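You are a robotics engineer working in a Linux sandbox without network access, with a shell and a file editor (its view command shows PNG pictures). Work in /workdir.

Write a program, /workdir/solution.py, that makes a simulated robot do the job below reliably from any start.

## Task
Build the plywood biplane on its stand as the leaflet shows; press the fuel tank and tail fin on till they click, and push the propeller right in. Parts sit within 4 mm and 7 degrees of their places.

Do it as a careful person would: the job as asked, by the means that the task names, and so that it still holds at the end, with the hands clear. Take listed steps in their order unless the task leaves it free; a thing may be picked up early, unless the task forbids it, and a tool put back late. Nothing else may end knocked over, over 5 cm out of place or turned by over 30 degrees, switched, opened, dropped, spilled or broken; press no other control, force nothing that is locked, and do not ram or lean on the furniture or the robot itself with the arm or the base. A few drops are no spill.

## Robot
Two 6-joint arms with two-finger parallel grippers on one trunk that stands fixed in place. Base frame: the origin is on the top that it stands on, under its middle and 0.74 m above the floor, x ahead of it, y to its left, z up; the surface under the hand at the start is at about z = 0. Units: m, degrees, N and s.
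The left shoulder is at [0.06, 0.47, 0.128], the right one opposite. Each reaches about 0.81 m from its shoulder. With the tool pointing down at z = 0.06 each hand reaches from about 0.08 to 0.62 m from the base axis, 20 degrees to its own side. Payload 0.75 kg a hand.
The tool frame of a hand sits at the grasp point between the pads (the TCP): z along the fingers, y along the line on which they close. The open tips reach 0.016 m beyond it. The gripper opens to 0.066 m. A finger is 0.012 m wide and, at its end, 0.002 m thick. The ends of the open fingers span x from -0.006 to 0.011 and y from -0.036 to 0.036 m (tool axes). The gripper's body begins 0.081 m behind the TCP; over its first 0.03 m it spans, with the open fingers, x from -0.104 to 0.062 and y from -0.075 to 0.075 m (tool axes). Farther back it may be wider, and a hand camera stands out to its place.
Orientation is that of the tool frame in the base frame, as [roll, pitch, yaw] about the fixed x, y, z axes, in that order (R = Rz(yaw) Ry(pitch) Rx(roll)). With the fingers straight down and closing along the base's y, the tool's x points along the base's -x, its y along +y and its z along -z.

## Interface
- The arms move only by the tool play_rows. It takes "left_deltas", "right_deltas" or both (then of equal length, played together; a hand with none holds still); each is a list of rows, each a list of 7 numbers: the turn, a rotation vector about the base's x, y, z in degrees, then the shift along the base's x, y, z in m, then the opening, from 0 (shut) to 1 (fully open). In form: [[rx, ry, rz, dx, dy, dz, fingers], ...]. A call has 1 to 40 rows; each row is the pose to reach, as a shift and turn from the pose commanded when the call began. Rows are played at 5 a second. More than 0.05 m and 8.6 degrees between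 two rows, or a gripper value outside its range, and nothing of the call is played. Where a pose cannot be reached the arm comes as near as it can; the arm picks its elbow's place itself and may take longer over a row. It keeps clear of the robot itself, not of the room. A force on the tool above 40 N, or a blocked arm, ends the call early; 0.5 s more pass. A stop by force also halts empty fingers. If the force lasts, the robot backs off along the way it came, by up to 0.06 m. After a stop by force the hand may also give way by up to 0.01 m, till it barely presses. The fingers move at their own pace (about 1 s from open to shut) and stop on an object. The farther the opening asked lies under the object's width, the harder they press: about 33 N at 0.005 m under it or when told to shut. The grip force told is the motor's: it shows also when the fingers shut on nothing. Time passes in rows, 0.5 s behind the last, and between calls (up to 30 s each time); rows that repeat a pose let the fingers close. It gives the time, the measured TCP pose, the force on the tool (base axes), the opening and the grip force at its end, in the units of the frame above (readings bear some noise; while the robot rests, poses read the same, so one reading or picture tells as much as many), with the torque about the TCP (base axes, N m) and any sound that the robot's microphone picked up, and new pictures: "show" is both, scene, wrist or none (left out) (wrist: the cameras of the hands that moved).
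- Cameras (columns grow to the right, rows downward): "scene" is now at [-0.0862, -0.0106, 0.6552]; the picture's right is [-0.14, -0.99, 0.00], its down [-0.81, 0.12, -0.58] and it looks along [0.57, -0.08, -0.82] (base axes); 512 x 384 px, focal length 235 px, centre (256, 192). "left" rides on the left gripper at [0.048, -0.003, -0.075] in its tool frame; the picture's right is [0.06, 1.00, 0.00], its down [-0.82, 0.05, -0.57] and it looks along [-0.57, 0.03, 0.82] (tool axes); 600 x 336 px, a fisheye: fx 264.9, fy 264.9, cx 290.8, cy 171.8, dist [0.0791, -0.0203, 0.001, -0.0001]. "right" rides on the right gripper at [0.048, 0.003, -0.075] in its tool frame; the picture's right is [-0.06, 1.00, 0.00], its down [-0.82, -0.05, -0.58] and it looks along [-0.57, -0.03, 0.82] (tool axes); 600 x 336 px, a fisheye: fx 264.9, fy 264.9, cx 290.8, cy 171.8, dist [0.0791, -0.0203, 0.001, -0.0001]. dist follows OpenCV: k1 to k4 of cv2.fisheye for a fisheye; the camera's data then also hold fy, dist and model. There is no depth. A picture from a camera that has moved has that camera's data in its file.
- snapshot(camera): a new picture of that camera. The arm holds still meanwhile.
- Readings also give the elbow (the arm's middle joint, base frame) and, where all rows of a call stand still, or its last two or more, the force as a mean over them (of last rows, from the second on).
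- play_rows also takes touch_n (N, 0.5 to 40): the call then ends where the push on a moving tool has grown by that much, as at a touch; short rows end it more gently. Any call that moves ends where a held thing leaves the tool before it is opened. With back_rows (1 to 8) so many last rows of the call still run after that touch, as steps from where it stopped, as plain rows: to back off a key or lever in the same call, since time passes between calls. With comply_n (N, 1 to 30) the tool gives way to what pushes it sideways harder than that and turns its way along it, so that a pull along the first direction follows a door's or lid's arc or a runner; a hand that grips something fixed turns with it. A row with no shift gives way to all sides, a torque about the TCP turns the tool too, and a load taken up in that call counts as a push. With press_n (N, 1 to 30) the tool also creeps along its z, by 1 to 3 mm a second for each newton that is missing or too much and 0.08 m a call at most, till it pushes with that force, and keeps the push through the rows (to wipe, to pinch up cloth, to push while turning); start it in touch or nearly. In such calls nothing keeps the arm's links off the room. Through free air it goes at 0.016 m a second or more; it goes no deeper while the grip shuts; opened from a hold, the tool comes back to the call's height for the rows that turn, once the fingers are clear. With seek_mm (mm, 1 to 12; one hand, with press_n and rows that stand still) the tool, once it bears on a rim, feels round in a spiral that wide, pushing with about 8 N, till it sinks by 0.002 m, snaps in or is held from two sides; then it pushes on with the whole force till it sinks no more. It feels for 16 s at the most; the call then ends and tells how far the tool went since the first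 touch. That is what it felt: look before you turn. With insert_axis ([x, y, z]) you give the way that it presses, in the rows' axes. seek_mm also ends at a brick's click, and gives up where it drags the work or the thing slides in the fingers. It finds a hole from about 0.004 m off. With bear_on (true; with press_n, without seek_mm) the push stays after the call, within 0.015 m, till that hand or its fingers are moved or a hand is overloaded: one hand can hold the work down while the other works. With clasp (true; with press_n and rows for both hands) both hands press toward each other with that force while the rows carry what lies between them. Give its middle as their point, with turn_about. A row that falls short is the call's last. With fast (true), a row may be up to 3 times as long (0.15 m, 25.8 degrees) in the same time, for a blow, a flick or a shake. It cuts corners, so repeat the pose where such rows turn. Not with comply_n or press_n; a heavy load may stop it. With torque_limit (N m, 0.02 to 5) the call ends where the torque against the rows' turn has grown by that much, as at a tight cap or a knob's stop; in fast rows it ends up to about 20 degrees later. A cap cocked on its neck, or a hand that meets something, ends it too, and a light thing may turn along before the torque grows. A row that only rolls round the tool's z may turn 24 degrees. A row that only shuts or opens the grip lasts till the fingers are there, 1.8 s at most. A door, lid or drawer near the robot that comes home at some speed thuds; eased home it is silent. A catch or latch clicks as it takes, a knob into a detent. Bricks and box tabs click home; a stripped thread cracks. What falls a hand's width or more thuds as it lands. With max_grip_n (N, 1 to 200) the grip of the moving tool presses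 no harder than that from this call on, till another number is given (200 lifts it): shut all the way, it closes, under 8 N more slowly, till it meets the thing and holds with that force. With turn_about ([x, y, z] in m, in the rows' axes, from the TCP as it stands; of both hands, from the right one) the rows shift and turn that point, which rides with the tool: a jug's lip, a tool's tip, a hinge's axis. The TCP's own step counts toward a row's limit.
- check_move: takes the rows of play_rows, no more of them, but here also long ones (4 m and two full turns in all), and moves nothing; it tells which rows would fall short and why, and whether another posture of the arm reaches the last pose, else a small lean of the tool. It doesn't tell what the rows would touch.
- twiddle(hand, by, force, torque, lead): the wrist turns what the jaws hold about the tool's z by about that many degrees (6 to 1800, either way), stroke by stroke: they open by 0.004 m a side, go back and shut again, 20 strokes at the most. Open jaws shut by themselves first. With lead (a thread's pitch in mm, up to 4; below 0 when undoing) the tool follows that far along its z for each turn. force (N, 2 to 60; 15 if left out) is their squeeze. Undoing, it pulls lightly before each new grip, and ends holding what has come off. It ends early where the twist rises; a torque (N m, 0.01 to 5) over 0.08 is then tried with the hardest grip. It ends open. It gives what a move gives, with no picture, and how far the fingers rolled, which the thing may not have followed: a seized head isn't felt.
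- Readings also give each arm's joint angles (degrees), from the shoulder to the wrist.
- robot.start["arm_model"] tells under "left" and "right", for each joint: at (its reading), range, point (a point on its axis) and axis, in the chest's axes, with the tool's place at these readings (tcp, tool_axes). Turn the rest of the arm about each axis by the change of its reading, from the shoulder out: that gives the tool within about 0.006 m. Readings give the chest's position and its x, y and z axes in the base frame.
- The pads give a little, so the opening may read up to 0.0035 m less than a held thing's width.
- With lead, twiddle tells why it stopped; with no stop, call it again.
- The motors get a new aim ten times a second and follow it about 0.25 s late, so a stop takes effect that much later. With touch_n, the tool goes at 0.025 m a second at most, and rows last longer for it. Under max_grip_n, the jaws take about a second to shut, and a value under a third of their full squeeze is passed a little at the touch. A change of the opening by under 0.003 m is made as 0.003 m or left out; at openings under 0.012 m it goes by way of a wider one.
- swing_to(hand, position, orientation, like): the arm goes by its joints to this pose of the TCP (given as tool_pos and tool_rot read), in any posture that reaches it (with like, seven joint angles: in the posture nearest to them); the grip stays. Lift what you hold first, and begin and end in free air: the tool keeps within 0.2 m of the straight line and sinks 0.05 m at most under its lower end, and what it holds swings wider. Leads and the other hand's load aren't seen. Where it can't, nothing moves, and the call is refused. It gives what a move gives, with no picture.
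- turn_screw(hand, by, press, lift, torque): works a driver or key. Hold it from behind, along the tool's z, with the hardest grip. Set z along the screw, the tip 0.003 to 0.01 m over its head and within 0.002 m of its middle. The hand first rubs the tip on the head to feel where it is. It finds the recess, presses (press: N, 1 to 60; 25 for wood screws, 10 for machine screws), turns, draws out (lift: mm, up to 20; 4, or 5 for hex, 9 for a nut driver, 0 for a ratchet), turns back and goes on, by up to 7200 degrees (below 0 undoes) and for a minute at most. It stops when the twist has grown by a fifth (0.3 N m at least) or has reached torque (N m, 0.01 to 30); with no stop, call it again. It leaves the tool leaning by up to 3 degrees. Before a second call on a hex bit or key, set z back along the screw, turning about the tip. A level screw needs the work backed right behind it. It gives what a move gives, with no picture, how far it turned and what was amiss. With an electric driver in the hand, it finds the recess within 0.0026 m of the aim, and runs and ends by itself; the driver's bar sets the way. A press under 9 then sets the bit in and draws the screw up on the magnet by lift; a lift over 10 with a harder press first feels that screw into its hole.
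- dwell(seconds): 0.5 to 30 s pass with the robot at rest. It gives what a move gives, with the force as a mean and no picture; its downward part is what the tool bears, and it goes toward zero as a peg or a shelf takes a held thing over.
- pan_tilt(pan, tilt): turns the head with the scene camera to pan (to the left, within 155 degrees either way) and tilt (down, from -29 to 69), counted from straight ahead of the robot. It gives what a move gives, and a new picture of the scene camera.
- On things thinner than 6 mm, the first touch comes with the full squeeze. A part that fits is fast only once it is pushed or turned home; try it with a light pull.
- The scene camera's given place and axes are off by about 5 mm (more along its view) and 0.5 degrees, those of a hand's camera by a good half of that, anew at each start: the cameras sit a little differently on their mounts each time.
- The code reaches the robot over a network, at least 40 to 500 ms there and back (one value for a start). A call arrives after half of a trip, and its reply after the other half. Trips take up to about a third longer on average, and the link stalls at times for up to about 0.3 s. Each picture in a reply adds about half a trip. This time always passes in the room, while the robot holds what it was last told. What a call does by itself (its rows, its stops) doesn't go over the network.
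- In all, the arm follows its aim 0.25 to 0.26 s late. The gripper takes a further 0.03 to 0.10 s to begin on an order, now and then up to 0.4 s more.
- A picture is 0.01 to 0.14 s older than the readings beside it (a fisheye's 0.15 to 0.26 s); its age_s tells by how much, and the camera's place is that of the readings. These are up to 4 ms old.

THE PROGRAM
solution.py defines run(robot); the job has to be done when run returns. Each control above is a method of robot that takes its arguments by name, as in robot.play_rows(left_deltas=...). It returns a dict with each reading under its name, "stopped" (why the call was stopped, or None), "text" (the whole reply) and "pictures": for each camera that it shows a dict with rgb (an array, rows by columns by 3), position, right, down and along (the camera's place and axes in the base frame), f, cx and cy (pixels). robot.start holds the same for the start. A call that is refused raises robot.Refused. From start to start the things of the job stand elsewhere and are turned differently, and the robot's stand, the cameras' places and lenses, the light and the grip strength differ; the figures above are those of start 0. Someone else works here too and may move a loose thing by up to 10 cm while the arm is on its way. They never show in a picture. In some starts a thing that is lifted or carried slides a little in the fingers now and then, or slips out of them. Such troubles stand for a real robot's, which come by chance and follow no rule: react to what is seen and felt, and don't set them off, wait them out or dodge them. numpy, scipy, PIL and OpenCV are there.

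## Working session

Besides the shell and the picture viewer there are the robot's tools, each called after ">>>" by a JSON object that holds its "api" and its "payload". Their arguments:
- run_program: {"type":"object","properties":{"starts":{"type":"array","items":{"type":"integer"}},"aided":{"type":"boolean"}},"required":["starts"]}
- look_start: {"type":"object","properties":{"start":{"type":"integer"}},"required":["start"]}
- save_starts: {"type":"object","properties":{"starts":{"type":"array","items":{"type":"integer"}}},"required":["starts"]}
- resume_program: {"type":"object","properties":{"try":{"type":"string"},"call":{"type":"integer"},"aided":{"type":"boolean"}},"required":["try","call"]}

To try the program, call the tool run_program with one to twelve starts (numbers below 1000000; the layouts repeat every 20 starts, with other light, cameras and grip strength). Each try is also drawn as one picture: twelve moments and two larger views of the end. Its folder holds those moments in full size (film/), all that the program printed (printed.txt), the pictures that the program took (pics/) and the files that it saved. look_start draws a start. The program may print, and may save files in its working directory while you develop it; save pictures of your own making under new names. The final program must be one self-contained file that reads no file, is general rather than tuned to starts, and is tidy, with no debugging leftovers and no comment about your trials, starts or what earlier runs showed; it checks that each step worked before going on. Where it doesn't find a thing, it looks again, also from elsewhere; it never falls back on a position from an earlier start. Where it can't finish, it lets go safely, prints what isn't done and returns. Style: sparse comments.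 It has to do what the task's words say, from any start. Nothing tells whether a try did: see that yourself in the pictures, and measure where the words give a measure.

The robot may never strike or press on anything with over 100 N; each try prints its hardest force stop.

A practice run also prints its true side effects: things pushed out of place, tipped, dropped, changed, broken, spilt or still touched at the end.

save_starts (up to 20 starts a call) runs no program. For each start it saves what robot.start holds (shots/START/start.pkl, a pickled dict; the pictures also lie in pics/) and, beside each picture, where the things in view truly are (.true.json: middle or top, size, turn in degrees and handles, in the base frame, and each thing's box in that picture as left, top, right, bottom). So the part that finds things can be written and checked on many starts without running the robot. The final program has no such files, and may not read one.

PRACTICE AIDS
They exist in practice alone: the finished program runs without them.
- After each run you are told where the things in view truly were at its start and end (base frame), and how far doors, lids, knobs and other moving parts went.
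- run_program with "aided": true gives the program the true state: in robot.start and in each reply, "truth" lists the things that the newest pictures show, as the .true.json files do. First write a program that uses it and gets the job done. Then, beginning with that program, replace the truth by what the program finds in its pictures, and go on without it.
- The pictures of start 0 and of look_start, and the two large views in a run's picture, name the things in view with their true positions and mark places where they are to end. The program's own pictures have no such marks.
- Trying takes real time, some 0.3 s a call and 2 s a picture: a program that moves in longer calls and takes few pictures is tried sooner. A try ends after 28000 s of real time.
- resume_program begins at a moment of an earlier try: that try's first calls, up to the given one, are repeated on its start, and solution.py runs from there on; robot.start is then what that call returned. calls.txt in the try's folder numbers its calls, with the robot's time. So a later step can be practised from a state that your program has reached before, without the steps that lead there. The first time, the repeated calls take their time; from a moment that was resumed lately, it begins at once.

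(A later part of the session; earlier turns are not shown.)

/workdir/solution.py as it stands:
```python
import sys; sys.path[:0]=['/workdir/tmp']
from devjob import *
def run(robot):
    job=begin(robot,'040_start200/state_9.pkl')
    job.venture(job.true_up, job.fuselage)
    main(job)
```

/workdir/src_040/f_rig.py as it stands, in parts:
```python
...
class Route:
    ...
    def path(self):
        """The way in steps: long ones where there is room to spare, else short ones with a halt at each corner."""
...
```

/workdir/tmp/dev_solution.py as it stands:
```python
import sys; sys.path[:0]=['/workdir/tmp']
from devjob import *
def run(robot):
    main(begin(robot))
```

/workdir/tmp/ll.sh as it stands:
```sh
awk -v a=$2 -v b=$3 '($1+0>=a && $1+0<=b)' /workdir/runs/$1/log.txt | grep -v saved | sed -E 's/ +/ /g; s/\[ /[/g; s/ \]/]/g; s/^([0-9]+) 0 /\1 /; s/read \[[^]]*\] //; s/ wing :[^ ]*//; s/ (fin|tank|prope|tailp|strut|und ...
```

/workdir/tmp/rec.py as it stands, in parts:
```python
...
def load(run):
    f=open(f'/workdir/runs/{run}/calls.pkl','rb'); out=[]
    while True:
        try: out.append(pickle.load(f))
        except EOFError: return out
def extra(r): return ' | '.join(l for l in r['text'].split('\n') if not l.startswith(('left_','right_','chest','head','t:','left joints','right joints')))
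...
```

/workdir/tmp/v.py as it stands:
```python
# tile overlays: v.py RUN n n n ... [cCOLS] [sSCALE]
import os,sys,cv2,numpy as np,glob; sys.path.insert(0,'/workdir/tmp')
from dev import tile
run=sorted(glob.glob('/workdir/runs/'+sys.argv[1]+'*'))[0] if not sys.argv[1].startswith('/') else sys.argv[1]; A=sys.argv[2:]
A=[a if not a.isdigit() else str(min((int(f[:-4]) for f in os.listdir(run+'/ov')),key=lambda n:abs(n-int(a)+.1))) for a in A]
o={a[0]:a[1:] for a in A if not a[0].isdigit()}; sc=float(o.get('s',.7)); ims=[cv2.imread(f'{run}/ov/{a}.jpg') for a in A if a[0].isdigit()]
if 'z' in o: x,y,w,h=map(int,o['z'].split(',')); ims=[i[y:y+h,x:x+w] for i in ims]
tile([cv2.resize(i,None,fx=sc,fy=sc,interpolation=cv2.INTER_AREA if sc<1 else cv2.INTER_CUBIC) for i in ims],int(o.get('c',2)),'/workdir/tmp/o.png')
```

```bash
cd /workdir; W=190 bash tmp/ll.sh 041_start200 569 760 | grep -v ' stage ' | head -90
```

```text
573 look *stand:0.89/180 fusel:0.95/49 lower:0.87/69 *fusel:0.69/78 *upper:0.79/173
578 look *stand:0.78/163 fusel:0.96/19 lower:0.75/79 *fusel:0.79/101 *upper:0.67/60
578 > reseat
581 look *stand:0.90/54 fusel:0.99/57 fusel:0.96/132 upper:0.77/163 *tank:0.95/94
583 look *stand:0.73/58 fusel:0.99/52 fusel:0.94/136 upper:0.81/174 *tank:0.97/115
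595 look *stand:0.92/99 fusel:0.96/76 lower:0.45/29 *fusel:0.93/111 *upper:0.77/187
598 look *stand:0.93/180 lower:0.92/63 *fusel:0.68/88 *upper:0.81/132
598 > reseat
601 look *stand:0.93/54 fusel:0.68/125 upper:0.81/152 *tank:0.88/85
603 look *stand:0.88/64 fusel:0.81/139 upper:0.84/169 *tank:0.89/107
615 look *stand:0.87/88 fusel:0.98/56 lower:0.32/24 *fusel:0.76/114 *upper:0.87/169
619 look *stand:0.79/198 fusel:0.95/19 lower:0.90/45 *fusel:0.83/83 *upper:0.82/58
622 look fusel:0.87/111 *prope:0.97/109
622 plan propeller 5.4 [('right', 6, [32.0, -8.0, 10.0], [0.3, 0.0, -1.0])]
625 look fusel:0.94/69 *prope:0.90/67
627 look fusel:0.92/69 *prope:0.90/79
631 1367 took propeller w 4.9 [0.8 -0. 0.2 -0.1 0. -0.2]
633 look fusel:0.97/63 *prope:0.89/109
633 plan propeller 5.1 [('right', 6, [34.0, -8.0, 11.0], [0.3, 0.0, -1.0])]
635 look *stand:0.99/53 lower:0.91/71 *fusel:0.77/59 upper:0.88/54 *prope:0.96/111
637 look *stand:0.98/32 lower:0.98/54 *fusel:0.78/94 upper:0.96/59 *prope:0.94/113
639 look *stand:1.00/28 lower:1.00/38 *fusel:0.78/135 upper:0.94/58 *prope:0.95/111
641 look *stand:0.99/27 lower:0.98/37 *fusel:0.76/140 upper:0.96/59 *prope:0.95/110
643 look *stand:1.00/27 lower:0.99/38 *fusel:0.77/135 upper:0.93/58 *prope:0.96/109
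646 look *stand:0.98/28 lower:0.97/19 *fusel:0.73/124 upper:0.96/63 *prope:0.95/104
648 look *stand:0.95/27 lower:0.95/21 *fusel:0.72/136 upper:0.95/65 *prope:0.96/106
650 look *stand:0.97/29 lower:0.94/21 *fusel:0.74/125 upper:0.93/71 *prope:0.96/100
652 look *stand:0.96/20 lower:0.97/31 *fusel:0.78/151 upper:0.82/67 *prope:0.93/94
654 look *stand:0.00/0 lower:0.93/20 *fusel:0.68/113 upper:0.92/47 *prope:0.88/56
658 look *stand:0.83/26 lower:0.71/30 *fusel:0.72/97 upper:0.90/74 *prope:0.74/60
661 look stand:0.95/126 fusel:1.00/15 lower:0.90/98 *fusel:0.74/56 upper:0.94/132 *prope:0.87/96
661 misfit propeller [0.6 1.1 1. 5.7]
661 plan propeller 1.6 [('left', 6, [-32.0, -8.0, 10.0], [0.0, 0.0, -1.0])]
664 look *stand:0.95/28 lower:0.68/35 fusel:0.88/111 upper:0.91/87 *prope:0.89/55
666 look *stand:0.97/29 lower:0.82/29 fusel:0.79/132 upper:0.88/75 *prope:0.96/71
670 1453 took propeller w 4.9 [-0.9 -0.1 -0.4 0.1 0.3 0.2]
671 look *stand:0.99/34 lower:0.99/29 *fusel:0.70/148 upper:0.93/63 *prope:0.91/79
674 look *stand:0.99/24 lower:0.92/31 *fusel:0.73/107 upper:0.90/62 *prope:0.90/64
678 look *stand:0.84/30 lower:0.76/33 *fusel:0.91/97 upper:0.91/84 *prope:0.82/60
681 look stand:0.96/98 fusel:1.00/64 lower:0.96/106 *fusel:0.93/43 upper:0.86/79 *prope:0.74/96
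681 misfit propeller [0.4 0.7 1.4 5.7]
681 plan propeller 2.1 [('left', 6, [-32.0, -8.0, 10.0], [-0.3, 0.0, -1.0])]
684 look *stand:0.97/31 lower:0.71/30 fusel:0.83/116 upper:0.91/82 *prope:0.96/55
686 look *stand:0.97/32 lower:0.96/26 fusel:0.74/135 upper:0.84/66 *prope:0.94/70
690 1494 took propeller w 4.9 [1.1 -0. -2.2 -0.1 -0.3 0.1]
691 look *stand:0.94/30 lower:0.93/38 *fusel:0.65/194 upper:0.92/49 *prope:0.82/83
694 look *stand:0.00/0 lower:0.93/28 *fusel:0.62/174 upper:0.91/41 *prope:0.84/61
698 look *stand:0.96/15 lower:0.70/23 *fusel:0.80/124 upper:0.89/74 *prope:0.96/68
701 look stand:0.95/122 fusel:0.98/20 lower:0.90/120 *fusel:0.72/56 upper:0.93/145 *prope:0.84/98
701 misfit propeller [0.2 0.9 1.3 1.]
701 DONE propeller [0.9 -0.3 -0.3 0.9 0.6 0.7] clicks 2
703 look *stand:0.95/140 fusel:0.94/24 lower:0.87/99 *fusel:0.78/78 *upper:0.91/148
703 offsets st[-0.4 -0.5 -0.4] up[0.6 -0.4 0.2] ta[0.5 -0.8 0.6] ta[-1.3 -0.5 0.6] fi[-1.5 -0.6 0.8] pr[1.1 -0.9 -0.2]
707 look *stand:0.91/186 lower:0.94/58 *fusel:0.70/86 *upper:0.84/115
707 offsets st[-0.1 -0.7 -0.2] up[0.5 0.2 -0.1] ta[0.3 -0.2 0.3] ta[-1.5 -0.2 0.5] fi[-1.6 0.1 0.7] pr[1. -0.5 -0.6]
710 look stand:0.97/107 fusel:1.00/29 lower:0.89/146 *fusel:0.74/76 upper:0.95/200 *prope:0.90/92
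710 misfit propeller [0.2 0.8 1.2 1.1]
710 audit propeller [1. -0.6 -0.5 1.4 1.2 0.4]
710 audit fin [-1.6 0.1 0.6 0.2 0. -0.4]
710 audit tailplane [-1.6 -0.1 0.4 -0. -0.1 0.8]
710 audit tank [0.2 -0. 0.3 0.2 0.2 0.7]
710 audit upper wing [0.5 0.4 -0.1 0.1 0. 0.6]
710 audit strut [-0.1 -0.5 -0.3 0. 0. 0.9]
710 audit strut [-0.1 1.2 -0.1 -0.1 -0.1 1.]
710 audit fuselage [-0.3 0.1 0.1 0.3 0.1 1.]
710 audit lower wing [-0.1 0.3 -0.2 -0. -0. 0.6]
710 audit undercarriage [-0. 0.2 0.1 0. -0.4 -0.1]
711 1549 END 10 un[-0. 0.2 0.1] lo[-0.1 0.3 -0.2] fu[-0.3 0.1 0.1] st[-0.1 1.2 -0.1] st[-0.1 -0.5 -0.3] up[0.5 0.4 -0.1] ta[0.2 -0. 0.3] ta[-1.6 -0.1 0.4] fi[-1.6 0.1 0.6] pr[1. -0.6 -0.5]
711 1549 cpu 20.207994103 1.969248923999998
```

```bash
cd /workdir; export OMP_NUM_THREADS=1; cp tmp/dev_solution.py solution.py; cp -r src src_042; timeout 550 python3 tmp/fake.py 7 2>&1 | tail -3
```

```text
done 10
```

>>> {"api": "run_program", "payload": {"starts": [220,221,227,228,229,231,233,234,235,237,239,240]}}

```text
start 220: the program ran to its end; ended at 1010 s after 450 calls; force stops 0; side effects: none; picture: runs/042_start220/film.png
truly, at the start (base frame, m): biplane stand middle [0.252, -0.013, 0.041], turned 118.0 degrees; undercarriage middle [0.281, -0.161, 0.036], turned 176.0 degrees; lower wing middle [0.275, 0.263, 0.028], turned -91.0 degrees; fuselage middle [0.29, -0.547, 0.035], turned -94.0 degrees; wing strut middle [0.247, -0.376, 0.036], turned -93.0 degrees; wing strut middle [0.244, -0.414, 0.036], turned -93.0 degrees; upper wing middle [0.348, 0.262, 0.028], turned -91.0 degrees; tailplane middle [0.206, 0.336, 0.028], turned -91.0 degrees; propeller middle [0.258, -0.452, 0.043], turned -3.0 degrees; fuel tank middle [0.135, 0.202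, 0.007], turned 89.0 degrees; tail fin middle [0.203, 0.177, 0.038], turned -1.0 degrees; biplane leaflet middle [0.534, -0.045, 0.133], turned -93.0 degrees; wing parts board middle [0.28, 0.263, 0.013], turned -91.0 degrees; fuselage parts board middle [0.293, -0.363, 0.025], turned -93.0 degrees
truly, at the end (base frame, m): biplane stand middle [0.251, -0.014, 0.041], turned 117.0 degrees; undercarriage middle [0.274, -0.002, 0.043], turned 117.0 degrees; lower wing middle [0.273, -0.002, 0.063], turned -63.0 degrees; fuselage middle [0.248, -0.016, 0.101], turned 118.0 degrees; wing strut middle [0.238, 0.067, 0.092], turned -63.0 degrees; wing strut middle [0.309, -0.072, 0.092], turned -63.0 degrees; upper wing middle [0.273, -0.003, 0.121], turned -63.0 degrees; tailplane middle [0.188, -0.048, 0.095], turned 118.0 degrees; propeller middle [0.317, 0.021, 0.086], turned 119.0 degrees; fuel tank middle [0.274, -0.003, 0.131], turned -62.0 degrees; tail fin middle [0.187, -0.049, 0.12], turned 119.0 degrees; fuselage parts board middle [0.293, -0.363, 0.025], turned -94.0 degrees; wing parts board middle [0.281, 0.263, 0.013], turned -91.0 degrees; biplane leaflet middle [0.534, -0.045, 0.133], turned -93.0 degrees
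done 10

start 221: the program ran to its end; ended at 1097 s after 475 calls; force stops 0; side effects: none; picture: runs/042_start221/film.png
truly, at the start (base frame, m): biplane stand middle [0.328, 0.07, 0.041], turned -101.0 degrees; undercarriage middle [0.294, -0.165, 0.04], turned -83.0 degrees; lower wing middle [0.33, 0.356, 0.028], turned -94.0 degrees; fuselage middle [0.167, -0.164, 0.035], turned -166.0 degrees; wing strut middle [0.307, -0.246, 0.036], turned -83.0 degrees; wing strut middle [0.312, -0.284, 0.036], turned -83.0 degrees; upper wing middle [0.403, 0.35, 0.028], turned -94.0 degrees; tailplane middle [0.265, 0.433, 0.028], turned -94.0 degrees; propeller middle [0.333, -0.318, 0.043], turned 7.0 degrees; fuel tank middle [0.194, 0.308, 0.007], turned 14.0 degrees; tail fin middle [0.17, 0.223, 0.006], turned -116.0 degrees; wing parts board middle [0.335, 0.355, 0.013], turned -94.0 degrees; fuselage parts board middle [0.351, -0.224, 0.025], turned -83.0 degrees; biplane leaflet middle [0.602, 0.048, 0.133], turned -93.0 degrees
truly, at the end (base frame, m): biplane stand middle [0.325, 0.067, 0.041], turned -101.0 degrees; lower wing middle [0.299, 0.072, 0.063], turned -100.0 degrees; fuselage middle [0.327, 0.067, 0.101], turned -100.0 degrees; wing strut middle [0.286, -0.005, 0.092], turned -100.0 degrees; wing strut middle [0.313, 0.149, 0.092], turned -100.0 degrees; upper wing middle [0.299, 0.071, 0.121], turned -100.0 degrees; tailplane middle [0.395, 0.055, 0.095], turned -100.0 degrees; propeller middle [0.25, 0.081, 0.086], turned -101.0 degrees; fuel tank middle [0.299, 0.072, 0.131], turned 80.0 degrees; tail fin middle [0.396, 0.054, 0.12], turned -100.0 degrees; wing parts board middle [0.335, 0.355, 0.013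], turned -94.0 degrees; fuselage parts board middle [0.349, -0.225, 0.025], turned -83.0 degrees; biplane leaflet middle [0.602, 0.048, 0.133], turned -93.0 degrees
done 10

start 227: the program ran to its end; ended at 862 s after 413 calls; force stops 0; side effects: none; picture: runs/042_start227/film.png
truly, at the start (base frame, m): biplane stand middle [0.286, 0.019, 0.041], turned -26.0 degrees; undercarriage middle [0.305, -0.179, 0.04], turned -93.0 degrees; lower wing middle [0.333, 0.362, 0.028], turned -85.0 degrees; fuselage middle [0.402, -0.235, 0.051], turned 177.0 degrees; wing strut middle [0.303, -0.261, 0.036], turned -93.0 degrees; wing strut middle [0.3, -0.299, 0.036], turned -93.0 degrees; upper wing middle [0.406, 0.369, 0.028], turned -85.0 degrees; tailplane middle [0.256, 0.427, 0.028], turned -85.0 degrees; propeller middle [0.314, -0.336, 0.043], turned -3.0 degrees; fuel tank middle [0.191, 0.33, 0.007], turned 93.0 degrees; tail fin middle [0.155, 0.189, 0.006], turned 44.0 degrees; fuselage parts board middle [0.349, -0.248, 0.025], turned -93.0 degrees; wing parts board middle [0.338, 0.363, 0.013], turned -85.0 degrees; biplane leaflet middle [0.596, 0.088, 0.133], turned -92.0 degrees
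truly, at the end (base frame, m): biplane stand middle [0.285, 0.016, 0.041], turned -26.0 degrees; undercarriage middle [0.274, -0.007, 0.043], turned -26.0 degrees; lower wing middle [0.274, -0.007, 0.063], turned -26.0 degrees; fuselage middle [0.286, 0.019, 0.101], turned -25.0 degrees; wing strut middle [0.344, -0.041, 0.092], turned -26.0 degrees; wing strut middle [0.203, 0.027, 0.092], turned -26.0 degrees; upper wing middle [0.274, -0.007, 0.121], turned -26.0 degrees; tailplane middle [0.315, 0.081, 0.095], turned -25.0 degrees; propeller middle [0.253, -0.052, 0.086], turned -25.0 degrees; fuel tank middle [0.274, -0.007, 0.131], turned -25.0 degrees; tail fin middle [0.316, 0.082, 0.12], turned -25.0 degrees; wing parts board middle [0.338, 0.363, 0.013], turned -85.0 degrees; fuselage parts board middle [0.348, -0.249, 0.025], turned -93.0 degrees; biplane leaflet middle [0.596, 0.088, 0.133], turned -92.0 degrees
done 10

start 228: the program ran to its end; ended at 1195 s after 530 calls; force stops 0; side effects: none; picture: runs/042_start228/film.png
truly, at the start (base frame, m): biplane stand middle [0.333, -0.012, 0.041], turned -83.0 degrees; undercarriage middle [0.124, -0.224, 0.036], turned -71.0 degrees; lower wing middle [0.318, 0.302, 0.028], turned -94.0 degrees; fuselage middle [0.16, -0.117, 0.035], turned 93.0 degrees; wing strut middle [0.279, -0.296, 0.036], turned -87.0 degrees; wing strut middle [0.281, -0.334, 0.036], turned -87.0 degrees; upper wing middle [0.391, 0.297, 0.028], turned -94.0 degrees; tailplane middle [0.253, 0.38, 0.028], turned -94.0 degrees; propeller middle [0.299, -0.37, 0.043], turned 3.0 degrees; fuel tank middle [0.277, 0.158, 0.01], turned 87.0 degrees; tail fin middle [0.158, 0.111, 0.006], turned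 142.0 degrees; wing parts board middle [0.323, 0.302, 0.013], turned -94.0 degrees; fuselage parts board middle [0.324, -0.278, 0.025], turned -87.0 degrees; biplane leaflet middle [0.584, -0.013, 0.133], turned -80.0 degrees
truly, at the end (base frame, m): biplane stand middle [0.333, -0.015, 0.041], turned -82.0 degrees; undercarriage middle [0.307, -0.018, 0.043], turned -82.0 degrees; lower wing middle [0.306, -0.018, 0.063], turned -82.0 degrees; fuselage middle [0.335, -0.014, 0.101], turned -82.0 degrees; wing strut middle [0.317, -0.096, 0.092], turned -82.0 degrees; wing strut middle [0.296, 0.059, 0.092], turned -82.0 degrees; upper wing middle [0.307, -0.018, 0.121], turned -82.0 degrees; tailplane middle [0.403, -0.005, 0.095], turned -82.0 degrees; propeller middle [0.257, -0.026, 0.086], turned -82.0 degrees; fuel tank middle [0.307, -0.018, 0.131], turned -82.0 degrees; tail fin middle [0.404, -0.005, 0.12], turned -82.0 degrees; wing parts board middle [0.323, 0.302, 0.013], turned -94.0 degrees; fuselage parts board middle [0.323, -0.276, 0.025], turned -87.0 degrees; biplane leaflet middle [0.584, -0.013, 0.133], turned -80.0 degrees
done 10

start 229: the program ran to its end; ended at 1092 s after 464 calls; force stops 0; side effects: none; picture: runs/042_start229/film.png
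truly, at the start (base frame, m): biplane stand middle [0.295, -0.093, 0.041], turned -166.0 degrees; undercarriage middle [0.28, -0.281, 0.04], turned -93.0 degrees; lower wing middle [0.274, 0.274, 0.028], turned -66.0 degrees; fuselage middle [0.377, -0.336, 0.051], turned 177.0 degrees; wing strut middle [0.278, -0.363, 0.036], turned -93.0 degrees; wing strut middle [0.276, -0.401, 0.036], turned -93.0 degrees; upper wing middle [0.34, 0.304, 0.028], turned -66.0 degrees; tailplane middle [0.179, 0.311, 0.028], turned -66.0 degrees; propeller middle [0.291, -0.438, 0.043], turned -3.0 degrees; fuel tank middle [0.359, 0.067, 0.007], turned 67.0 degrees; tail fin middle [0.242, 0.053, 0.006], turned 68.0 degrees; wing parts board middle [0.278, 0.276, 0.013], turned -66.0 degrees; fuselage parts board middle [0.325, -0.349, 0.025], turned -93.0 degrees; biplane leaflet middle [0.59, -0.08, 0.133], turned -86.0 degrees
truly, at the end (base frame, m): biplane stand middle [0.295, -0.094, 0.041], turned -166.0 degrees; undercarriage middle [0.289, -0.069, 0.043], turned 14.0 degrees; lower wing middle [0.289, -0.069, 0.063], turned -166.0 degrees; fuselage middle [0.296, -0.097, 0.101], turned -167.0 degrees; wing strut middle [0.213, -0.088, 0.092], turned 14.0 degrees; wing strut middle [0.365, -0.05, 0.092], turned -166.0 degrees; upper wing middle [0.289, -0.069, 0.121], turned 14.0 degrees; tailplane middle [0.312, -0.163, 0.095], turned -167.0 degrees; propeller middle [0.278, -0.021, 0.086], turned -165.0 degrees; fuel tank middle [0.289, -0.069, 0.131], turned 13.0 degrees; tail fin middle [0.312, -0.165, 0.12], turned -166.0 degrees; fuselage parts board middle [0.324, -0.349, 0.025], turned -93.0 degrees; wing parts board middle [0.278, 0.276, 0.013], turned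 -66.0 degrees; biplane leaflet middle [0.592, -0.08, 0.133], turned -86.0 degrees
done 10

start 231: the program ran to its end; ended at 1082 s after 451 calls; force stops 0; side effects: none; picture: runs/042_start231/film.png
truly, at the start (base frame, m): biplane stand middle [0.25, -0.059, 0.041], turned 41.0 degrees; undercarriage middle [0.237, -0.274, 0.04], turned -89.0 degrees; lower wing middle [0.278, 0.279, 0.028], turned -89.0 degrees; fuselage middle [0.122, -0.28, 0.035], turned -22.0 degrees; wing strut middle [0.241, -0.356, 0.036], turned -89.0 degrees; wing strut middle [0.241, -0.394, 0.036], turned -89.0 degrees; upper wing middle [0.351, 0.28, 0.028], turned -89.0 degrees; tailplane middle [0.206, 0.35, 0.028], turned -89.0 degrees; propeller middle [0.258, -0.43, 0.043], turned 1.0 degrees; fuel tank middle [0.11, 0.3, 0.007], turned -13.0 degrees; tail fin middle [0.133, 0.154, 0.006], turned -50.0 degrees; wing parts board middle [0.283, 0.279, 0.013], turned -89.0 degrees; biplane leaflet middle [0.52, -0.042, 0.133], turned -86.0 degrees; fuselage parts board middle [0.286, -0.339, 0.025], turned -89.0 degrees
truly, at the end (base frame, m): biplane stand middle [0.298, -0.091, 0.041], turned 41.0 degrees; undercarriage middle [0.315, -0.11, 0.043], turned 41.0 degrees; lower wing middle [0.316, -0.111, 0.063], turned -138.0 degrees; fuselage middle [0.296, -0.089, 0.101], turned 42.0 degrees; wing strut middle [0.374, -0.059, 0.092], turned 42.0 degrees; wing strut middle [0.257, -0.162, 0.092], turned -138.0 degrees; upper wing middle [0.315, -0.111, 0.121], turned 42.0 degrees; tailplane middle [0.251, -0.038, 0.095], turned 42.0 degrees; propeller middle [0.348, -0.148, 0.086], turned 43.0 degrees; fuel tank middle [0.315, -0.111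, 0.131], turned -138.0 degrees; tail fin middle [0.25, -0.037, 0.12], turned 42.0 degrees; fuselage parts board middle [0.285, -0.339, 0.025], turned -89.0 degrees; wing parts board middle [0.283, 0.279, 0.013], turned -89.0 degrees; biplane leaflet middle [0.52, -0.042, 0.133], turned -86.0 degrees
done 10

start 233: the program ran to its end; ended at 1122 s after 468 calls; force stops 0; side effects: none; picture: runs/042_start233/film.png
truly, at the start (base frame, m): biplane stand middle [0.297, -0.028, 0.041], turned 56.0 degrees; undercarriage middle [0.091, -0.233, 0.036], turned -2.0 degrees; lower wing middle [0.275, 0.259, 0.028], turned -84.0 degrees; fuselage middle [0.295, -0.169, 0.035], turned 88.0 degrees; wing strut middle [0.258, -0.365, 0.036], turned -85.0 degrees; wing strut middle [0.262, -0.403, 0.036], turned -85.0 degrees; upper wing middle [0.347, 0.266, 0.028], turned -84.0 degrees; tailplane middle [0.197, 0.323, 0.028], turned -84.0 degrees; propeller middle [0.281, -0.438, 0.043], turned 5.0 degrees; fuel tank middle [0.131, 0.131, 0.007], turned -84.0 degrees; tail fin middle [0.276, 0.114, 0.006], turned 35.0 degrees; wing parts board middle [0.28, 0.259, 0.013], turned -84.0 degrees; fuselage parts board middle [0.303, -0.345, 0.025], turned -85.0 degrees; biplane leaflet middle [0.562, -0.054, 0.133], turned -92.0 degrees
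truly, at the end (base frame, m): biplane stand middle [0.296, -0.029, 0.041], turned 55.0 degrees; undercarriage middle [0.317, -0.044, 0.043], turned 55.0 degrees; lower wing middle [0.317, -0.044, 0.063], turned -125.0 degrees; fuselage middle [0.294, -0.027, 0.101], turned 54.0 degrees; wing strut middle [0.362, 0.02, 0.092], turned -125.0 degrees; wing strut middle [0.272, -0.108, 0.092], turned -125.0 degrees; upper wing middle [0.317, -0.044, 0.121], turned -125.0 degrees; tailplane middle [0.238, 0.014, 0.095], turned 54.0 degrees; propeller middle [0.357, -0.073, 0.086], turned 55.0 degrees; fuel tank middle [0.317, -0.044, 0.131], turned -126.0 degrees; tail fin middle [0.237, 0.014, 0.12], turned 55.0 degrees; fuselage parts board middle [0.302, -0.345, 0.025], turned -85.0 degrees; wing parts board middle [0.28, 0.263, 0.013], turned -84.0 degrees; biplane leaflet middle [0.562, -0.054, 0.133], turned -92.0 degrees
done 10

start 234: the program ran to its end; ended at 818 s after 381 calls; force stops 0; side effects: none; picture: runs/042_start234/film.png
truly, at the start (base frame, m): biplane stand middle [0.344, 0.059, 0.041], turned 41.0 degrees; undercarriage middle [0.303, -0.155, 0.04], turned -91.0 degrees; lower wing middle [0.339, 0.333, 0.028], turned -82.0 degrees; fuselage middle [0.402, -0.206, 0.051], turned 179.0 degrees; wing strut middle [0.304, -0.237, 0.036], turned -91.0 degrees; wing strut middle [0.303, -0.275, 0.036], turned -91.0 degrees; upper wing middle [0.411, 0.343, 0.028], turned -82.0 degrees; tailplane middle [0.258, 0.394, 0.028], turned -82.0 degrees; propeller middle [0.319, -0.311, 0.043], turned -1.0 degrees; fuel tank middle [0.178, 0.278, 0.007], turned 63.0 degrees; tail fin middle [0.175, 0.191, 0.006],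 turned 135.0 degrees; wing parts board middle [0.344, 0.333, 0.013], turned -82.0 degrees; fuselage parts board middle [0.35, -0.221, 0.025], turned -91.0 degrees; biplane leaflet middle [0.596, 0.09, 0.133], turned -83.0 degrees
truly, at the end (base frame, m): biplane stand middle [0.343, 0.057, 0.041], turned 41.0 degrees; undercarriage middle [0.36, 0.037, 0.043], turned -140.0 degrees; lower wing middle [0.36, 0.037, 0.063], turned -139.0 degrees; fuselage middle [0.342, 0.059, 0.101], turned 39.0 degrees; wing strut middle [0.419, 0.087, 0.092], turned 41.0 degrees; wing strut middle [0.301, -0.014, 0.092], turned -139.0 degrees; upper wing middle [0.36, 0.037, 0.121], turned -139.0 degrees; tailplane middle [0.298, 0.112, 0.095], turned 39.0 degrees; propeller middle [0.391, -0.002, 0.086], turned 40.0 degrees; fuel tank middle [0.36, 0.037, 0.131], turned 40.0 degrees; tail fin middle [0.297, 0.113, 0.121], turned 40.0 degrees; wing parts board middle [0.344, 0.333, 0.013], turned -82.0 degrees; fuselage parts board middle [0.349, -0.222, 0.025], turned -91.0 degrees; biplane leaflet middle [0.596, 0.09, 0.133], turned -83.0 degrees
done 10

start 235: the program ran to its end; ended at 976 s after 468 calls; force stops 0; side effects: none; picture: runs/042_start235/film.png
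truly, at the start (base frame, m): biplane stand middle [0.286, -0.029, 0.041], turned -94.0 degrees; undercarriage middle [0.249, -0.239, 0.04], turned -98.0 degrees; lower wing middle [0.264, 0.243, 0.028], turned -84.0 degrees; fuselage middle [0.34, -0.303, 0.051], turned 172.0 degrees; wing strut middle [0.239, -0.321, 0.036], turned -98.0 degrees; wing strut middle [0.233, -0.358, 0.036], turned -98.0 degrees; upper wing middle [0.336, 0.25, 0.028], turned -84.0 degrees; tailplane middle [0.186, 0.307, 0.028], turned -84.0 degrees; propeller middle [0.244, -0.397, 0.043], turned -8.0 degrees; fuel tank middle [0.159, 0.171, 0.018], turned 98.0 degrees; tail fin middle [0.261, 0.086, 0.006], turned -31.0 degrees; biplane leaflet middle [0.539, 0.001, 0.133], turned -96.0 degrees; wing parts board middle [0.268, 0.243, 0.013], turned -84.0 degrees; fuselage parts board middle [0.287, -0.311, 0.025], turned -98.0 degrees
truly, at the end (base frame, m): biplane stand middle [0.285, -0.033, 0.041], turned -93.0 degrees; lower wing middle [0.259, -0.032, 0.063], turned -94.0 degrees; fuselage middle [0.288, -0.034, 0.101], turned -94.0 degrees; wing strut middle [0.254, -0.11, 0.092], turned -94.0 degrees; wing strut middle [0.264, 0.046, 0.092], turned -94.0 degrees; upper wing middle [0.259, -0.032, 0.121], turned -94.0 degrees; tailplane middle [0.356, -0.038, 0.095], turned -94.0 degrees; propeller middle [0.21, -0.029, 0.086], turned -94.0 degrees; fuel tank middle [0.259, -0.032, 0.131], turned -93.0 degrees; tail fin middle [0.358, -0.038, 0.12], turned -93.0 degrees; fuselage parts board middle [0.286, -0.312, 0.025], turned -98.0 degrees; wing parts board middle [0.268, 0.243, 0.013], turned -84.0 degrees; biplane leaflet middle [0.539, 0.001, 0.133], turned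 -96.0 degrees
done 10

start 237: the program ran to its end; ended at 937 s after 397 calls; force stops 0; side effects: none; picture: runs/042_start237/film.png
truly, at the start (base frame, m): biplane stand middle [0.285, 0.077, 0.041], turned 89.0 degrees; undercarriage middle [0.311, -0.128, 0.04], turned -88.0 degrees; lower wing middle [0.328, 0.439, 0.028], turned -90.0 degrees; fuselage middle [0.413, -0.175, 0.051], turned -178.0 degrees; wing strut middle [0.316, -0.21, 0.036], turned -88.0 degrees; wing strut middle [0.317, -0.248, 0.036], turned -88.0 degrees; upper wing middle [0.401, 0.438, 0.028], turned -90.0 degrees; tailplane middle [0.258, 0.512, 0.028], turned -90.0 degrees; propeller middle [0.335, -0.284, 0.043], turned 2.0 degrees; fuel tank middle [0.192, 0.434, 0.007], turned -108.0 degrees; tail fin middle [0.153, 0.268, 0.006], turned -55.0 degrees; fuselage parts board middle [0.361, -0.192, 0.025], turned -88.0 degrees; biplane leaflet middle [0.606, 0.045, 0.133], turned -89.0 degrees; wing parts board middle [0.333, 0.439, 0.013], turned -90.0 degrees
truly, at the end (base frame, m): biplane stand middle [0.284, 0.074, 0.041], turned 88.0 degrees; undercarriage middle [0.31, 0.073, 0.043], turned -93.0 degrees; lower wing middle [0.309, 0.073, 0.063], turned -94.0 degrees; fuselage middle [0.281, 0.074, 0.101], turned 87.0 degrees; wing strut middle [0.315, 0.151, 0.092], turned 86.0 degrees; wing strut middle [0.304, -0.005, 0.092], turned -94.0 degrees; upper wing middle [0.309, 0.073, 0.121], turned -94.0 degrees; tailplane middle [0.213, 0.078, 0.095], turned 88.0 degrees; propeller middle [0.359, 0.071, 0.086], turned 87.0 degrees; fuel tank middle [0.31, 0.073, 0.131], turned -93.0 degrees; tail fin middle [0.211, 0.078, 0.12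], turned 88.0 degrees; wing parts board middle [0.333, 0.439, 0.013], turned -90.0 degrees; fuselage parts board middle [0.36, -0.194, 0.025], turned -88.0 degrees; biplane leaflet middle [0.606, 0.045, 0.133], turned -89.0 degrees
done 10

start 239: the program ran to its end; ended at 1247 s after 512 calls; force stops 0; side effects: none; picture: runs/042_start239/film.png
truly, at the start (base frame, m): biplane stand middle [0.278, -0.049, 0.041], turned 89.0 degrees; undercarriage middle [0.116, -0.16, 0.036], turned 63.0 degrees; lower wing middle [0.27, 0.259, 0.028], turned -58.0 degrees; fuselage middle [0.177, -0.342, 0.035], turned -178.0 degrees; wing strut middle [0.29, -0.36, 0.036], turned -88.0 degrees; wing strut middle [0.291, -0.398, 0.036], turned -88.0 degrees; upper wing middle [0.332, 0.298, 0.028], turned -58.0 degrees; tailplane middle [0.172, 0.282, 0.028], turned -58.0 degrees; propeller middle [0.308, -0.434, 0.043], turned 2.0 degrees; fuel tank middle [0.214, 0.152, 0.016], turned 87.0 degrees; tail fin middle [0.208, 0.118, 0.006], turned 121.0 degrees; wing parts board middle [0.274, 0.261, 0.013], turned -58.0 degrees; fuselage parts board middle [0.336, -0.343, 0.025], turned -88.0 degrees; biplane leaflet middle [0.616, -0.034, 0.133], turned -88.0 degrees
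truly, at the end (base frame, m): biplane stand middle [0.277, -0.054, 0.041], turned 87.0 degrees; undercarriage middle [0.303, -0.056, 0.043], turned -94.0 degrees; lower wing middle [0.303, -0.056, 0.063], turned 85.0 degrees; fuselage middle [0.275, -0.054, 0.101], turned 86.0 degrees; wing strut middle [0.31, 0.022, 0.092], turned -95.0 degrees; wing strut middle [0.296, -0.133, 0.092], turned -96.0 degrees; upper wing middle [0.303, -0.056, 0.121], turned -95.0 degrees; tailplane middle [0.206, -0.05, 0.095], turned 86.0 degrees; propeller middle [0.353, -0.059, 0.086], turned 85.0 degrees; fuel tank middle [0.303, -0.056, 0.131], turned 86.0 degrees; tail fin middle [0.205, -0.05, 0.12], turned 87.0 degrees; fuselage parts board middle [0.335, -0.343, 0.025], turned -89.0 degrees; wing parts board middle [0.274, 0.261, 0.013], turned -58.0 degrees; biplane leaflet middle [0.616, -0.034, 0.133], turned -88.0 degrees
done 10

start 240: the program ran to its end; ended at 1184 s after 475 calls; force stops 0; side effects: none; picture: runs/042_start240/film.png
truly, at the start (base frame, m): biplane stand middle [0.252, -0.013, 0.041], turned 118.0 degrees; undercarriage middle [0.281, -0.161, 0.036], turned 176.0 degrees; lower wing middle [0.275, 0.263, 0.028], turned -91.0 degrees; fuselage middle [0.29, -0.547, 0.035], turned -94.0 degrees; wing strut middle [0.247, -0.376, 0.036], turned -93.0 degrees; wing strut middle [0.244, -0.414, 0.036], turned -93.0 degrees; upper wing middle [0.348, 0.262, 0.028], turned -91.0 degrees; tailplane middle [0.206, 0.336, 0.028], turned -91.0 degrees; propeller middle [0.258, -0.452, 0.043], turned -3.0 degrees; fuel tank middle [0.135, 0.202, 0.007], turned 89.0 degrees; tail fin middle [0.203, 0.177, 0.038], turned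 -1.0 degrees; biplane leaflet middle [0.534, -0.045, 0.133], turned -93.0 degrees; fuselage parts board middle [0.293, -0.363, 0.025], turned -93.0 degrees; wing parts board middle [0.28, 0.263, 0.013], turned -91.0 degrees
truly, at the end (base frame, m): biplane stand middle [0.25, -0.016, 0.041], turned 117.0 degrees; undercarriage middle [0.274, -0.005, 0.043], turned 117.0 degrees; lower wing middle [0.273, -0.005, 0.063], turned -63.0 degrees; fuselage middle [0.248, -0.018, 0.101], turned 116.0 degrees; wing strut middle [0.239, 0.065, 0.092], turned 116.0 degrees; wing strut middle [0.308, -0.075, 0.092], turned -64.0 degrees; upper wing middle [0.274, -0.005, 0.121], turned -63.0 degrees; tailplane middle [0.187, -0.048, 0.095], turned 116.0 degrees; propeller middle [0.319, 0.017, 0.086], turned 115.0 degrees; fuel tank middle [0.274, -0.005, 0.131], turned -64.0 degrees; tail fin middle [0.185, -0.048, 0.12], turned 116.0 degrees; fuselage parts board middle [0.292, -0.363, 0.025], turned -93.0 degrees; wing parts board middle [0.28, 0.263, 0.013], turned -91.0 degrees; biplane leaflet middle [0.534, -0.045, 0.133], turned -93.0 degrees
done 10
```

```bash
cd /workdir; for r in runs/042_*; do echo "== $r"; grep -E 'TROUBLE| > |!!' $r/log.txt | grep -v 'heard.*\(snap\|click\)' | awk '$1>45' | cut -c1-110; grep END $r/log.txt | cut -c1-250; done
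```

```text
== runs/042_start220
129 0  > withdraw lower wing 
208 0  > press strut (6,)
450 1010 END 10 un[ 0.3  0.2 -0.1] lo[ 0.3  0.3 -0.2] fu[-0.4  0.2  0.1] st[ 0.3  0.1 -0.4] st[0.3 0.1 0.2] up[ 0.1  0.4 -0. ] ta[0.2 0.2 0.3] ta[-1.8 -0.1  0.3] fi[-1.9 -0.   0.7] pr[ 0.9 -0.1 -0.3]
== runs/042_start221
196 0  TROUBLE the lower wing is not where it should be
196 0  > recover strut
198 442  > look_over
233 0  > withdraw strut 
400 0  > press fin (12, 19, 26)
454 0  > centre_tail
475 1097 END 10 un[ 0.1  0.1 -0.2] lo[ 0.3  0.4 -0.4] fu[ 0.1 -0.2  0. ] st[ 0.8  1.3 -0.8] st[ 0.3 -0.9 -0.1] up[ 0.6 -0.   0. ] ta[ 0.5 -0.3  0.1] ta[-0.7  0.   0.4] fi[-0.6 -0.2  0.6] pr[ 0.9 -0.9 -0.4]
== runs/042_start227
97 0  > withdraw lower wing 
413 862 END 10 un[ 0.2 -0.  -0.1] lo[ 0.3 -0.2 -0.1] fu[-0.2 -0.2  0.1] st[ 0.2  0.7 -0.3] st[ 0.2 -1.7 -0.2] up[ 0.2  0.  -0.1] ta[ 0.5 -0.3  0.3] ta[-1.7  0.1  0.5] fi[-1.8 -0.3  0.8] pr[ 1.8 -0.5 -0.6]
== runs/042_start228
372 0  > withdraw tailplane 
530 1195 END 10 un[ 0.3 -0.3 -0.1] lo[ 0.4 -0.4 -0.2] fu[ 0.2 -0.4  0.2] st[ 0.5 -0.4 -0.2] st[ 0.2 -0.8  0. ] up[ 0.2 -0.3  0. ] ta[ 0.2 -0.6  0.7] ta[ 0.  -0.5  0.3] fi[-0.4 -0.7  0.7] pr[ 0.9 -1.  -0.2]
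== runs/042_start229
110 0  > withdraw lower wing 
464 1092 END 10 un[-0.1  0.1  0. ] lo[-0.1  0.1 -0.1] fu[0.  0.  0.1] st[-0.3  0.1  0.2] st[-0.2  0.2 -0.3] up[-0.1  0.   0. ] ta[-0.1 -0.   0.2] ta[ 0.6 -0.   0.1] fi[ 0.7 -0.1  0.5] pr[-0.5 -0.7 -0.3]
== runs/042_start231
293 0  > withdraw tank 
451 1082 END 10 un[-0.3 -0.1 -0.1] lo[-0.1 -0.3 -0.3] fu[-0.7 -0.2  0. ] st[-0.7  0.2  0.1] st[-0.2 -1.2 -0.3] up[-0.6 -0.1 -0.2] ta[-0.5 -0.3  0.1] ta[-1.  -0.4  0.4] fi[-1.3 -0.3  0.7] pr[-0.  -0.6 -0.3]
== runs/042_start233
82 0  > move_aside fin
85 0  > drag fin
115 0  > put_down left
146 0  > withdraw lower wing 
468 1122 END 10 un[-0.3  0.1 -0.3] lo[-0.2 -0.  -0.4] fu[ 0.1  0.1 -0.2] st[-0.6 -0.  -0.2] st[-0.2 -0.1 -0.2] up[-0.4  0.2 -0.5] ta[-0.5 -0.  -0.2] ta[1.6 0.1 0. ] fi[ 1.4 -0.1  0.2] pr[-1.5 -0.4 -0.4]
== runs/042_start234
329 696   !! play_rows heard: pop
381 818 END 10 un[-0.4 -0.1 -0.2] lo[-0.4 -0.2 -0.3] fu[ 0.1  0.  -0.1] st[-0.9 -0.5 -0.2] st[-0.2 -0.4 -0.4] up[-0.5  0.1 -0.4] ta[-0.5  0.1 -0.1] ta[ 1.8 -0.1  0.1] fi[ 1.6 -0.2  1.5] pr[-1.8 -0.2 -0.2]
== runs/042_start235
68 0  > move_aside fin
82 0  > put_down left
113 0  > withdraw lower wing 
270 0  > search tank
468 976 END 10 un[ 0.2  0.1 -0.1] lo[ 0.2  0.1 -0.3] fu[ 0.7  0.  -0.1] st[ 0.3 -1.2 -0.1] st[ 0.3  1.3 -0.2] up[ 0.2  0.1 -0.2] ta[ 0.5 -0.1  0.2] ta[1.9 0.1 0.2] fi[ 1.5 -0.   0.7] pr[-0.2 -0.5 -0.4]
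== runs/042_start237
233 0  > drag tank
397 937 END 10 un[ 0.2  0.2 -0.2] lo[ 0.1  0.4 -0.3] fu[ 0.6  0.2 -0. ] st[-0.1 -2.3 -0.2] st[ 0.1  2.7 -0.3] up[ 0.   0.3 -0.2] ta[ 0.3 -0.   0.2] ta[1.4 0.2 0.2] fi[1.4 0.  0.6] pr[-0.3 -0.4 -0.5]
== runs/042_start239
49 0  > search fin
185 0  > withdraw strut 
487 0  > centre_tail
512 1247 END 10 un[-0.3 -0.1  0. ] lo[-0.3  0.  -0.2] fu[-0.2 -0.1 -0. ] st[-0.1 -3.3 -0.3] st[-0.1  3.3  0.1] up[-0.3  0.  -0.1] ta[-0.5 -0.2  0.2] ta[ 0.5 -0.4  0.3] fi[ 0.5 -0.4  0.6] pr[-0.6 -0.9 -0. ]
== runs/042_start240
454 0  > centre_tail
475 1184 END 10 un[-0.1  0.1 -0.2] lo[-0.   0.3 -0.3] fu[0.1 0.1 0. ] st[ 0.1 -0.4 -0.3] st[ 0.2  0.7 -0.2] up[-0.2  0.2 -0.1] ta[-0.2  0.1  0.2] ta[1.  0.  0.4] fi[1.  0.  0.7] pr[-1.1 -0.5  0. ]
```

```bash
cd /workdir; W=190 bash tmp/ll.sh 042_start234 305 345; grep -l 'heard.*pop' runs/*/log.txt; grep -h -o 'heard[^;]*' runs/*/log.txt | sort | uniq -c; python3 - <<'E'
import pickle
c=pickle.load(open('runs/042_start234/calls.pkl','rb'))
print([type(x) for x in c],[len(x) if hasattr(x,'__len__') else x for x in c])
E
cat tmp/rec.py
```

```text
305 look *fin:0.97/71
307 look *fin:0.96/81
311 650 took fin w 27.2 [-0.8 -0. -0.1 0. -0.3 0.3]
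313 look *stand:0.00/0 *fin:0.98/74
313 plan fin 3.9 [('left', 28, [-2.0, -1.0, 9.0], [-0.9, -0.0, -0.5])]
316 look *stand:0.00/0 lower:0.95/36 *fusel:0.87/161 upper:0.88/133 *fin:0.67/83
316 stage [-2.6 -2.6 14. 1. 0. 0. 0.] seen [0.1 -0.5 38.5] rot [-1.2 -2.1 -0.4] S [342.6 58.]
318 look *stand:0.00/0 fusel:0.94/14 lower:0.84/28 *fusel:0.91/240 upper:0.88/100 *fin:0.71/82
318 stage [-2.6 -2.6 14. 1. 0. 0. 0.] seen [-2.7 -2.4 14.4] rot [0.1 -0.2 -0.7] S [342.6 58.1]
320 look *stand:0.98/32 fusel:0.97/17 lower:0.72/45 *fusel:0.91/257 upper:0.80/67 *fin:0.75/78
320 stage [-2.6 -2.6 4. 1. 0. 0. 0.] seen [-1.9 -2.2 2.6] rot [0.2 -0.3 0.2] S [342.6 58.2]
323 look *stand:1.00/47 fusel:0.97/13 lower:0.69/45 *fusel:0.91/233 upper:0.92/40 *fin:0.79/78
323 stage [0.6 0.6 -1. 1. 0.2 0.2 -2.] seen [-0.1 -0.3 -3.7] rot [0.7 0.5 0.1] S [343.1 58.5]
325 look *stand:0.98/58 lower:0.73/39 *fusel:0.88/226 upper:0.94/36 *fin:0.83/80
325 stage [-0.1 -0.2 -4.2 0. 0.1 0.1 -2.] seen [-0.5 -0.2 -8.7] rot [0.4 -0.9 -0.1] S [343.3 58.2]
327 look *stand:1.00/61 lower:0.73/41 *fusel:0.90/221 upper:0.90/40 *fin:0.87/75
327 stage [0. 0. -12. 0. -0. -0. -2.5] seen [-0.6 -0.4 -10.6] rot [-0.1 -0.1 -0.7] S [343.2 58.1]
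328 693 !! play_rows heard: snap
329 696 !! play_rows heard: pop
333 look *stand:1.00/46 fusel:1.00/13 lower:0.86/43 *fusel:0.89/192 upper:0.78/96 *fin:0.72/74
333 DONE fin [-1.6 -0.1 1. -0.1 0. 0.9] clicks 2
337 look stand:0.98/73 fusel:0.99/261 lower:0.84/38 fusel:0.81/45 upper:0.71/50 *prope:0.98/114
337 plan propeller 1.9 [('right', 6, [32.0, -8.0, 10.0], [0.3, 0.0, -1.0])]
340 look fusel:0.94/82 *prope:0.92/71
342 look fusel:0.92/74 *prope:0.92/82
runs/035_start121/log.txt
runs/042_start234/log.txt
      2 heard: pop
    203 heard: snap
      1 heard: snap | stops so far: 2, the hardest at 44 N
      1 heard: snap | stops so far: 2, the hardest at 45 N
      2 heard: thud
      1 heard: thud | stopped in row 12 (left hand): the held thing left the tool
      1 heard: thud | stopped in row 9 (left hand): the held thing left the tool
      1 heard: thud, thud | stopped in row 26 (left hand): the held thing left the tool
[<class 'str'>, <class 'dict'>, <class 'dict'>] [5, 0, 24]
import pickle, time, atexit
class Rec:
    """Records all calls and replies (dev only)."""
    def __init__(s,robot): s.r=robot; s.start=robot.start; s.Refused=robot.Refused; s.f=open('calls.pkl','wb'); pickle.dump(('start',{},robot.start),s.f); s.n=0; s.last=robot.start; s.truth=robot.start.get('truth')
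    def __getattr__(s,k):
        def f(**kw):
            r=getattr(s.r,k)(**kw); s.n+=1; s.last=r; pickle.dump((k,kw,r),s.f); s.f.flush()
            if r.get('truth'): s.truth=r['truth']
            return r
        return f
def load(run):
    f=open(f'/workdir/runs/{run}/calls.pkl','rb'); out=[]
    while True:
        try: out.append(pickle.load(f))
        except EOFError: return out
def extra(r): return ' | '.join(l for l in r['text'].split('\n') if not l.startswith(('left_','right_','chest','head','t:','left joints','right joints')))
class End(BaseException): pass
class Replay:
    """Gives the recorded replies again, whatever is asked."""
    class Refused(Exception): pass
    def __init__(s,run): s.C=load(run); s.start=s.C[0][2]; s.n=0
    def __getattr__(s,k):
        def f(**kw):
            s.n+=1
            if s.n>=len(s.C) or s.C[s.n][0]!=k: raise End('call %d %s'%(s.n,k))
            return s.C[s.n][2]
        return f
```

```bash
cd /workdir; export OMP_NUM_THREADS=1; grep -n -B6 -A6 'heard: pop' runs/035_start121/log.txt | cut -c1-170; cat > tmp/popl.py <<'E'
import sys; sys.path[:0]=['/workdir/tmp']
from rec import *
import numpy as np
run,a,b=sys.argv[1],int(sys.argv[2]),int(sys.argv[3]); C=load(run)
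for i in range(a,b+1):
    k,kw,r=C[i]
    if k!='play_rows': print(i,k); continue
    s='left' if 'left_deltas' in kw else 'right'; d=np.array(kw[s+'_deltas'])
    print(i,s,len(d),'last',(d[-1]*[1,1,1,1e3,1e3,1e3,66]).round(1),'pos',(np.array(r[s+'_tool_pos'])*1e3).round(1),'rot',r[s+'_tool_rot'],'F',r[s+'_contact_force'],'T',r[s+'_torque'],'w',r[s+'_width'],extra(r)[-40:])
E
python3 tmp/popl.py 042_start234 322 333; python3 tmp/v.py 042_start234 325 327 333 337 c2 s1.2
```

```text
253-346 0    stage [-0.6 -0.6 -1.   1.  -0.2 -0.2 -2. ] read [ 0.5  2.3 -0.7] seen [ 1.1  2.8 -1.2] rot [ 0.3 -0.1 -0.6] S [323.2  65. ]
254-348 0   look *stand:0.99/42 wing :1.00/56 lower:0.95/72 *fusel:0.90/48 strut:0.98/68 upper:0.92/139 tank:0.99/79 tailp:1.00/54 *fin:0.92/163
255-348 0    stage [-2.5 -2.6 -1.   1.  -0.2 -0.2 -2. ] read [-0.9 -0.9 -3.7] seen [ 0.1 -0.3 -3.9] rot [ 0.1 -0.3 -0.4] S [322.9  65.1]
256-350 0   look *stand:0.86/54 wing :1.00/41 lower:0.90/85 *fusel:0.93/83 strut:0.97/59 upper:0.87/126 tank:0.94/87 tailp:1.00/77 *fin:0.93/163
257-350 0    stage [ 0.  -0.1 -4.4  0.  -0.1 -0.1 -2. ] read [ 0.9  0.7 -7.9] seen [ 0.3 -0.  -9.5] rot [-0.4 -0.   1.1] S [323.1  65. ]
258-352 699   !! play_rows heard: snap
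259:353 702   !! play_rows heard: pop
260-357 0   look *stand:0.98/55 wing :1.00/38 fusel:0.93/41 lower:0.82/54 *fusel:0.88/111 strut:0.94/37 upper:0.93/108 tank:0.96/88 tailp:0.99/82 *fin:0.86/137
261-357 0 DONE fin [ 3.8 -0.2  1.7  0.3  0.7 -1.7] clicks 2
262-357 0 saved 9 call 357
263-360 0   look fusel:0.91/111 *prope:0.97/122
264-360 0  plan propeller 1.9  [('right', 6, [32.0, -8.0, 10.0], [0.0, 0.0, -1.0])]
265-364 0   look *stand:0.00/0 fusel:0.97/98 *prope:0.90/83
322 left 16 last [ 0.1  0.   0.   0.7  5.3 -0.7  0. ] pos [293.9 111.7 115.4] rot [-170.1, 49.8, 51.1] F [-2.2, 0.4, -0.9] T [-0.06, -0.05, 0.16] w 0.027 
323 snapshot
324 left 14 last [-10.5   2.8  -1.2  -1.4   3.8  -7.2   0. ] pos [292.8 115.1 107.2] rot [-179.2, 59.5, 42.7] F [1.2, -1.5, -2.1] T [-0.06, -0.2, 0.07] w 0.027 
325 snapshot
326 left 15 last [-0.1  0.4 -0.1  1.6 -1.  -8.7  0. ] pos [294.1 113.9 104.9] rot [-179.6, 60.4, 42.2] F [1.5, -1.2, 4.9] T [-0.06, 0.09, -0.18] w 0.027 
327 snapshot
328 left 12 last [  2.4  -0.5   0.8   1.4   4.1 -18.    0. ] pos [294.4 113.  103.9] rot [179.9, 60.0, 42.6] F [-1.4, 0.7, 18.0] T [-0.16, 0.34, -0.4] w 0.027 heard: snap
329 left 12 last [-3.1  0.6 -0.4 -1.7 -4.9 20.8  0. ] pos [294.3 113.4 105.3] rot [179.5, 60.7, 41.9] F [0.8, -1.9, 1.3] T [-0.01, -0.12, 0.06] w 0.027 heard: pop
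330 left 7 last [-0.7 -0.3 -0.2 -0.5 -1.3  4.2  0. ] pos [294.4 113.9 105.6] rot [179.4, 60.6, 41.8] F [1.7, -1.4, -1.8] T [0.16, -0.14, 0.08] w 0.027 
331 left 3 last [ 0.  0.  0.  0.  0.  0. 40.] pos [294.4 113.9 105.7] rot [179.4, 60.6, 41.8] F [1.2, -0.8, -2.4] T [-0.05, -0.02, 0.13] w 0.04 
332 left 10 last [ 0.3 -0.1  0.1 26.1 25.4 18.2 40. ] pos [320.6 138.5 123.5] rot [179.8, 60.5, 42.2] F [-6.9, 2.6, -0.9] T [-0.07, -0.09, 0.11] w 0.04 
333 snapshot
```

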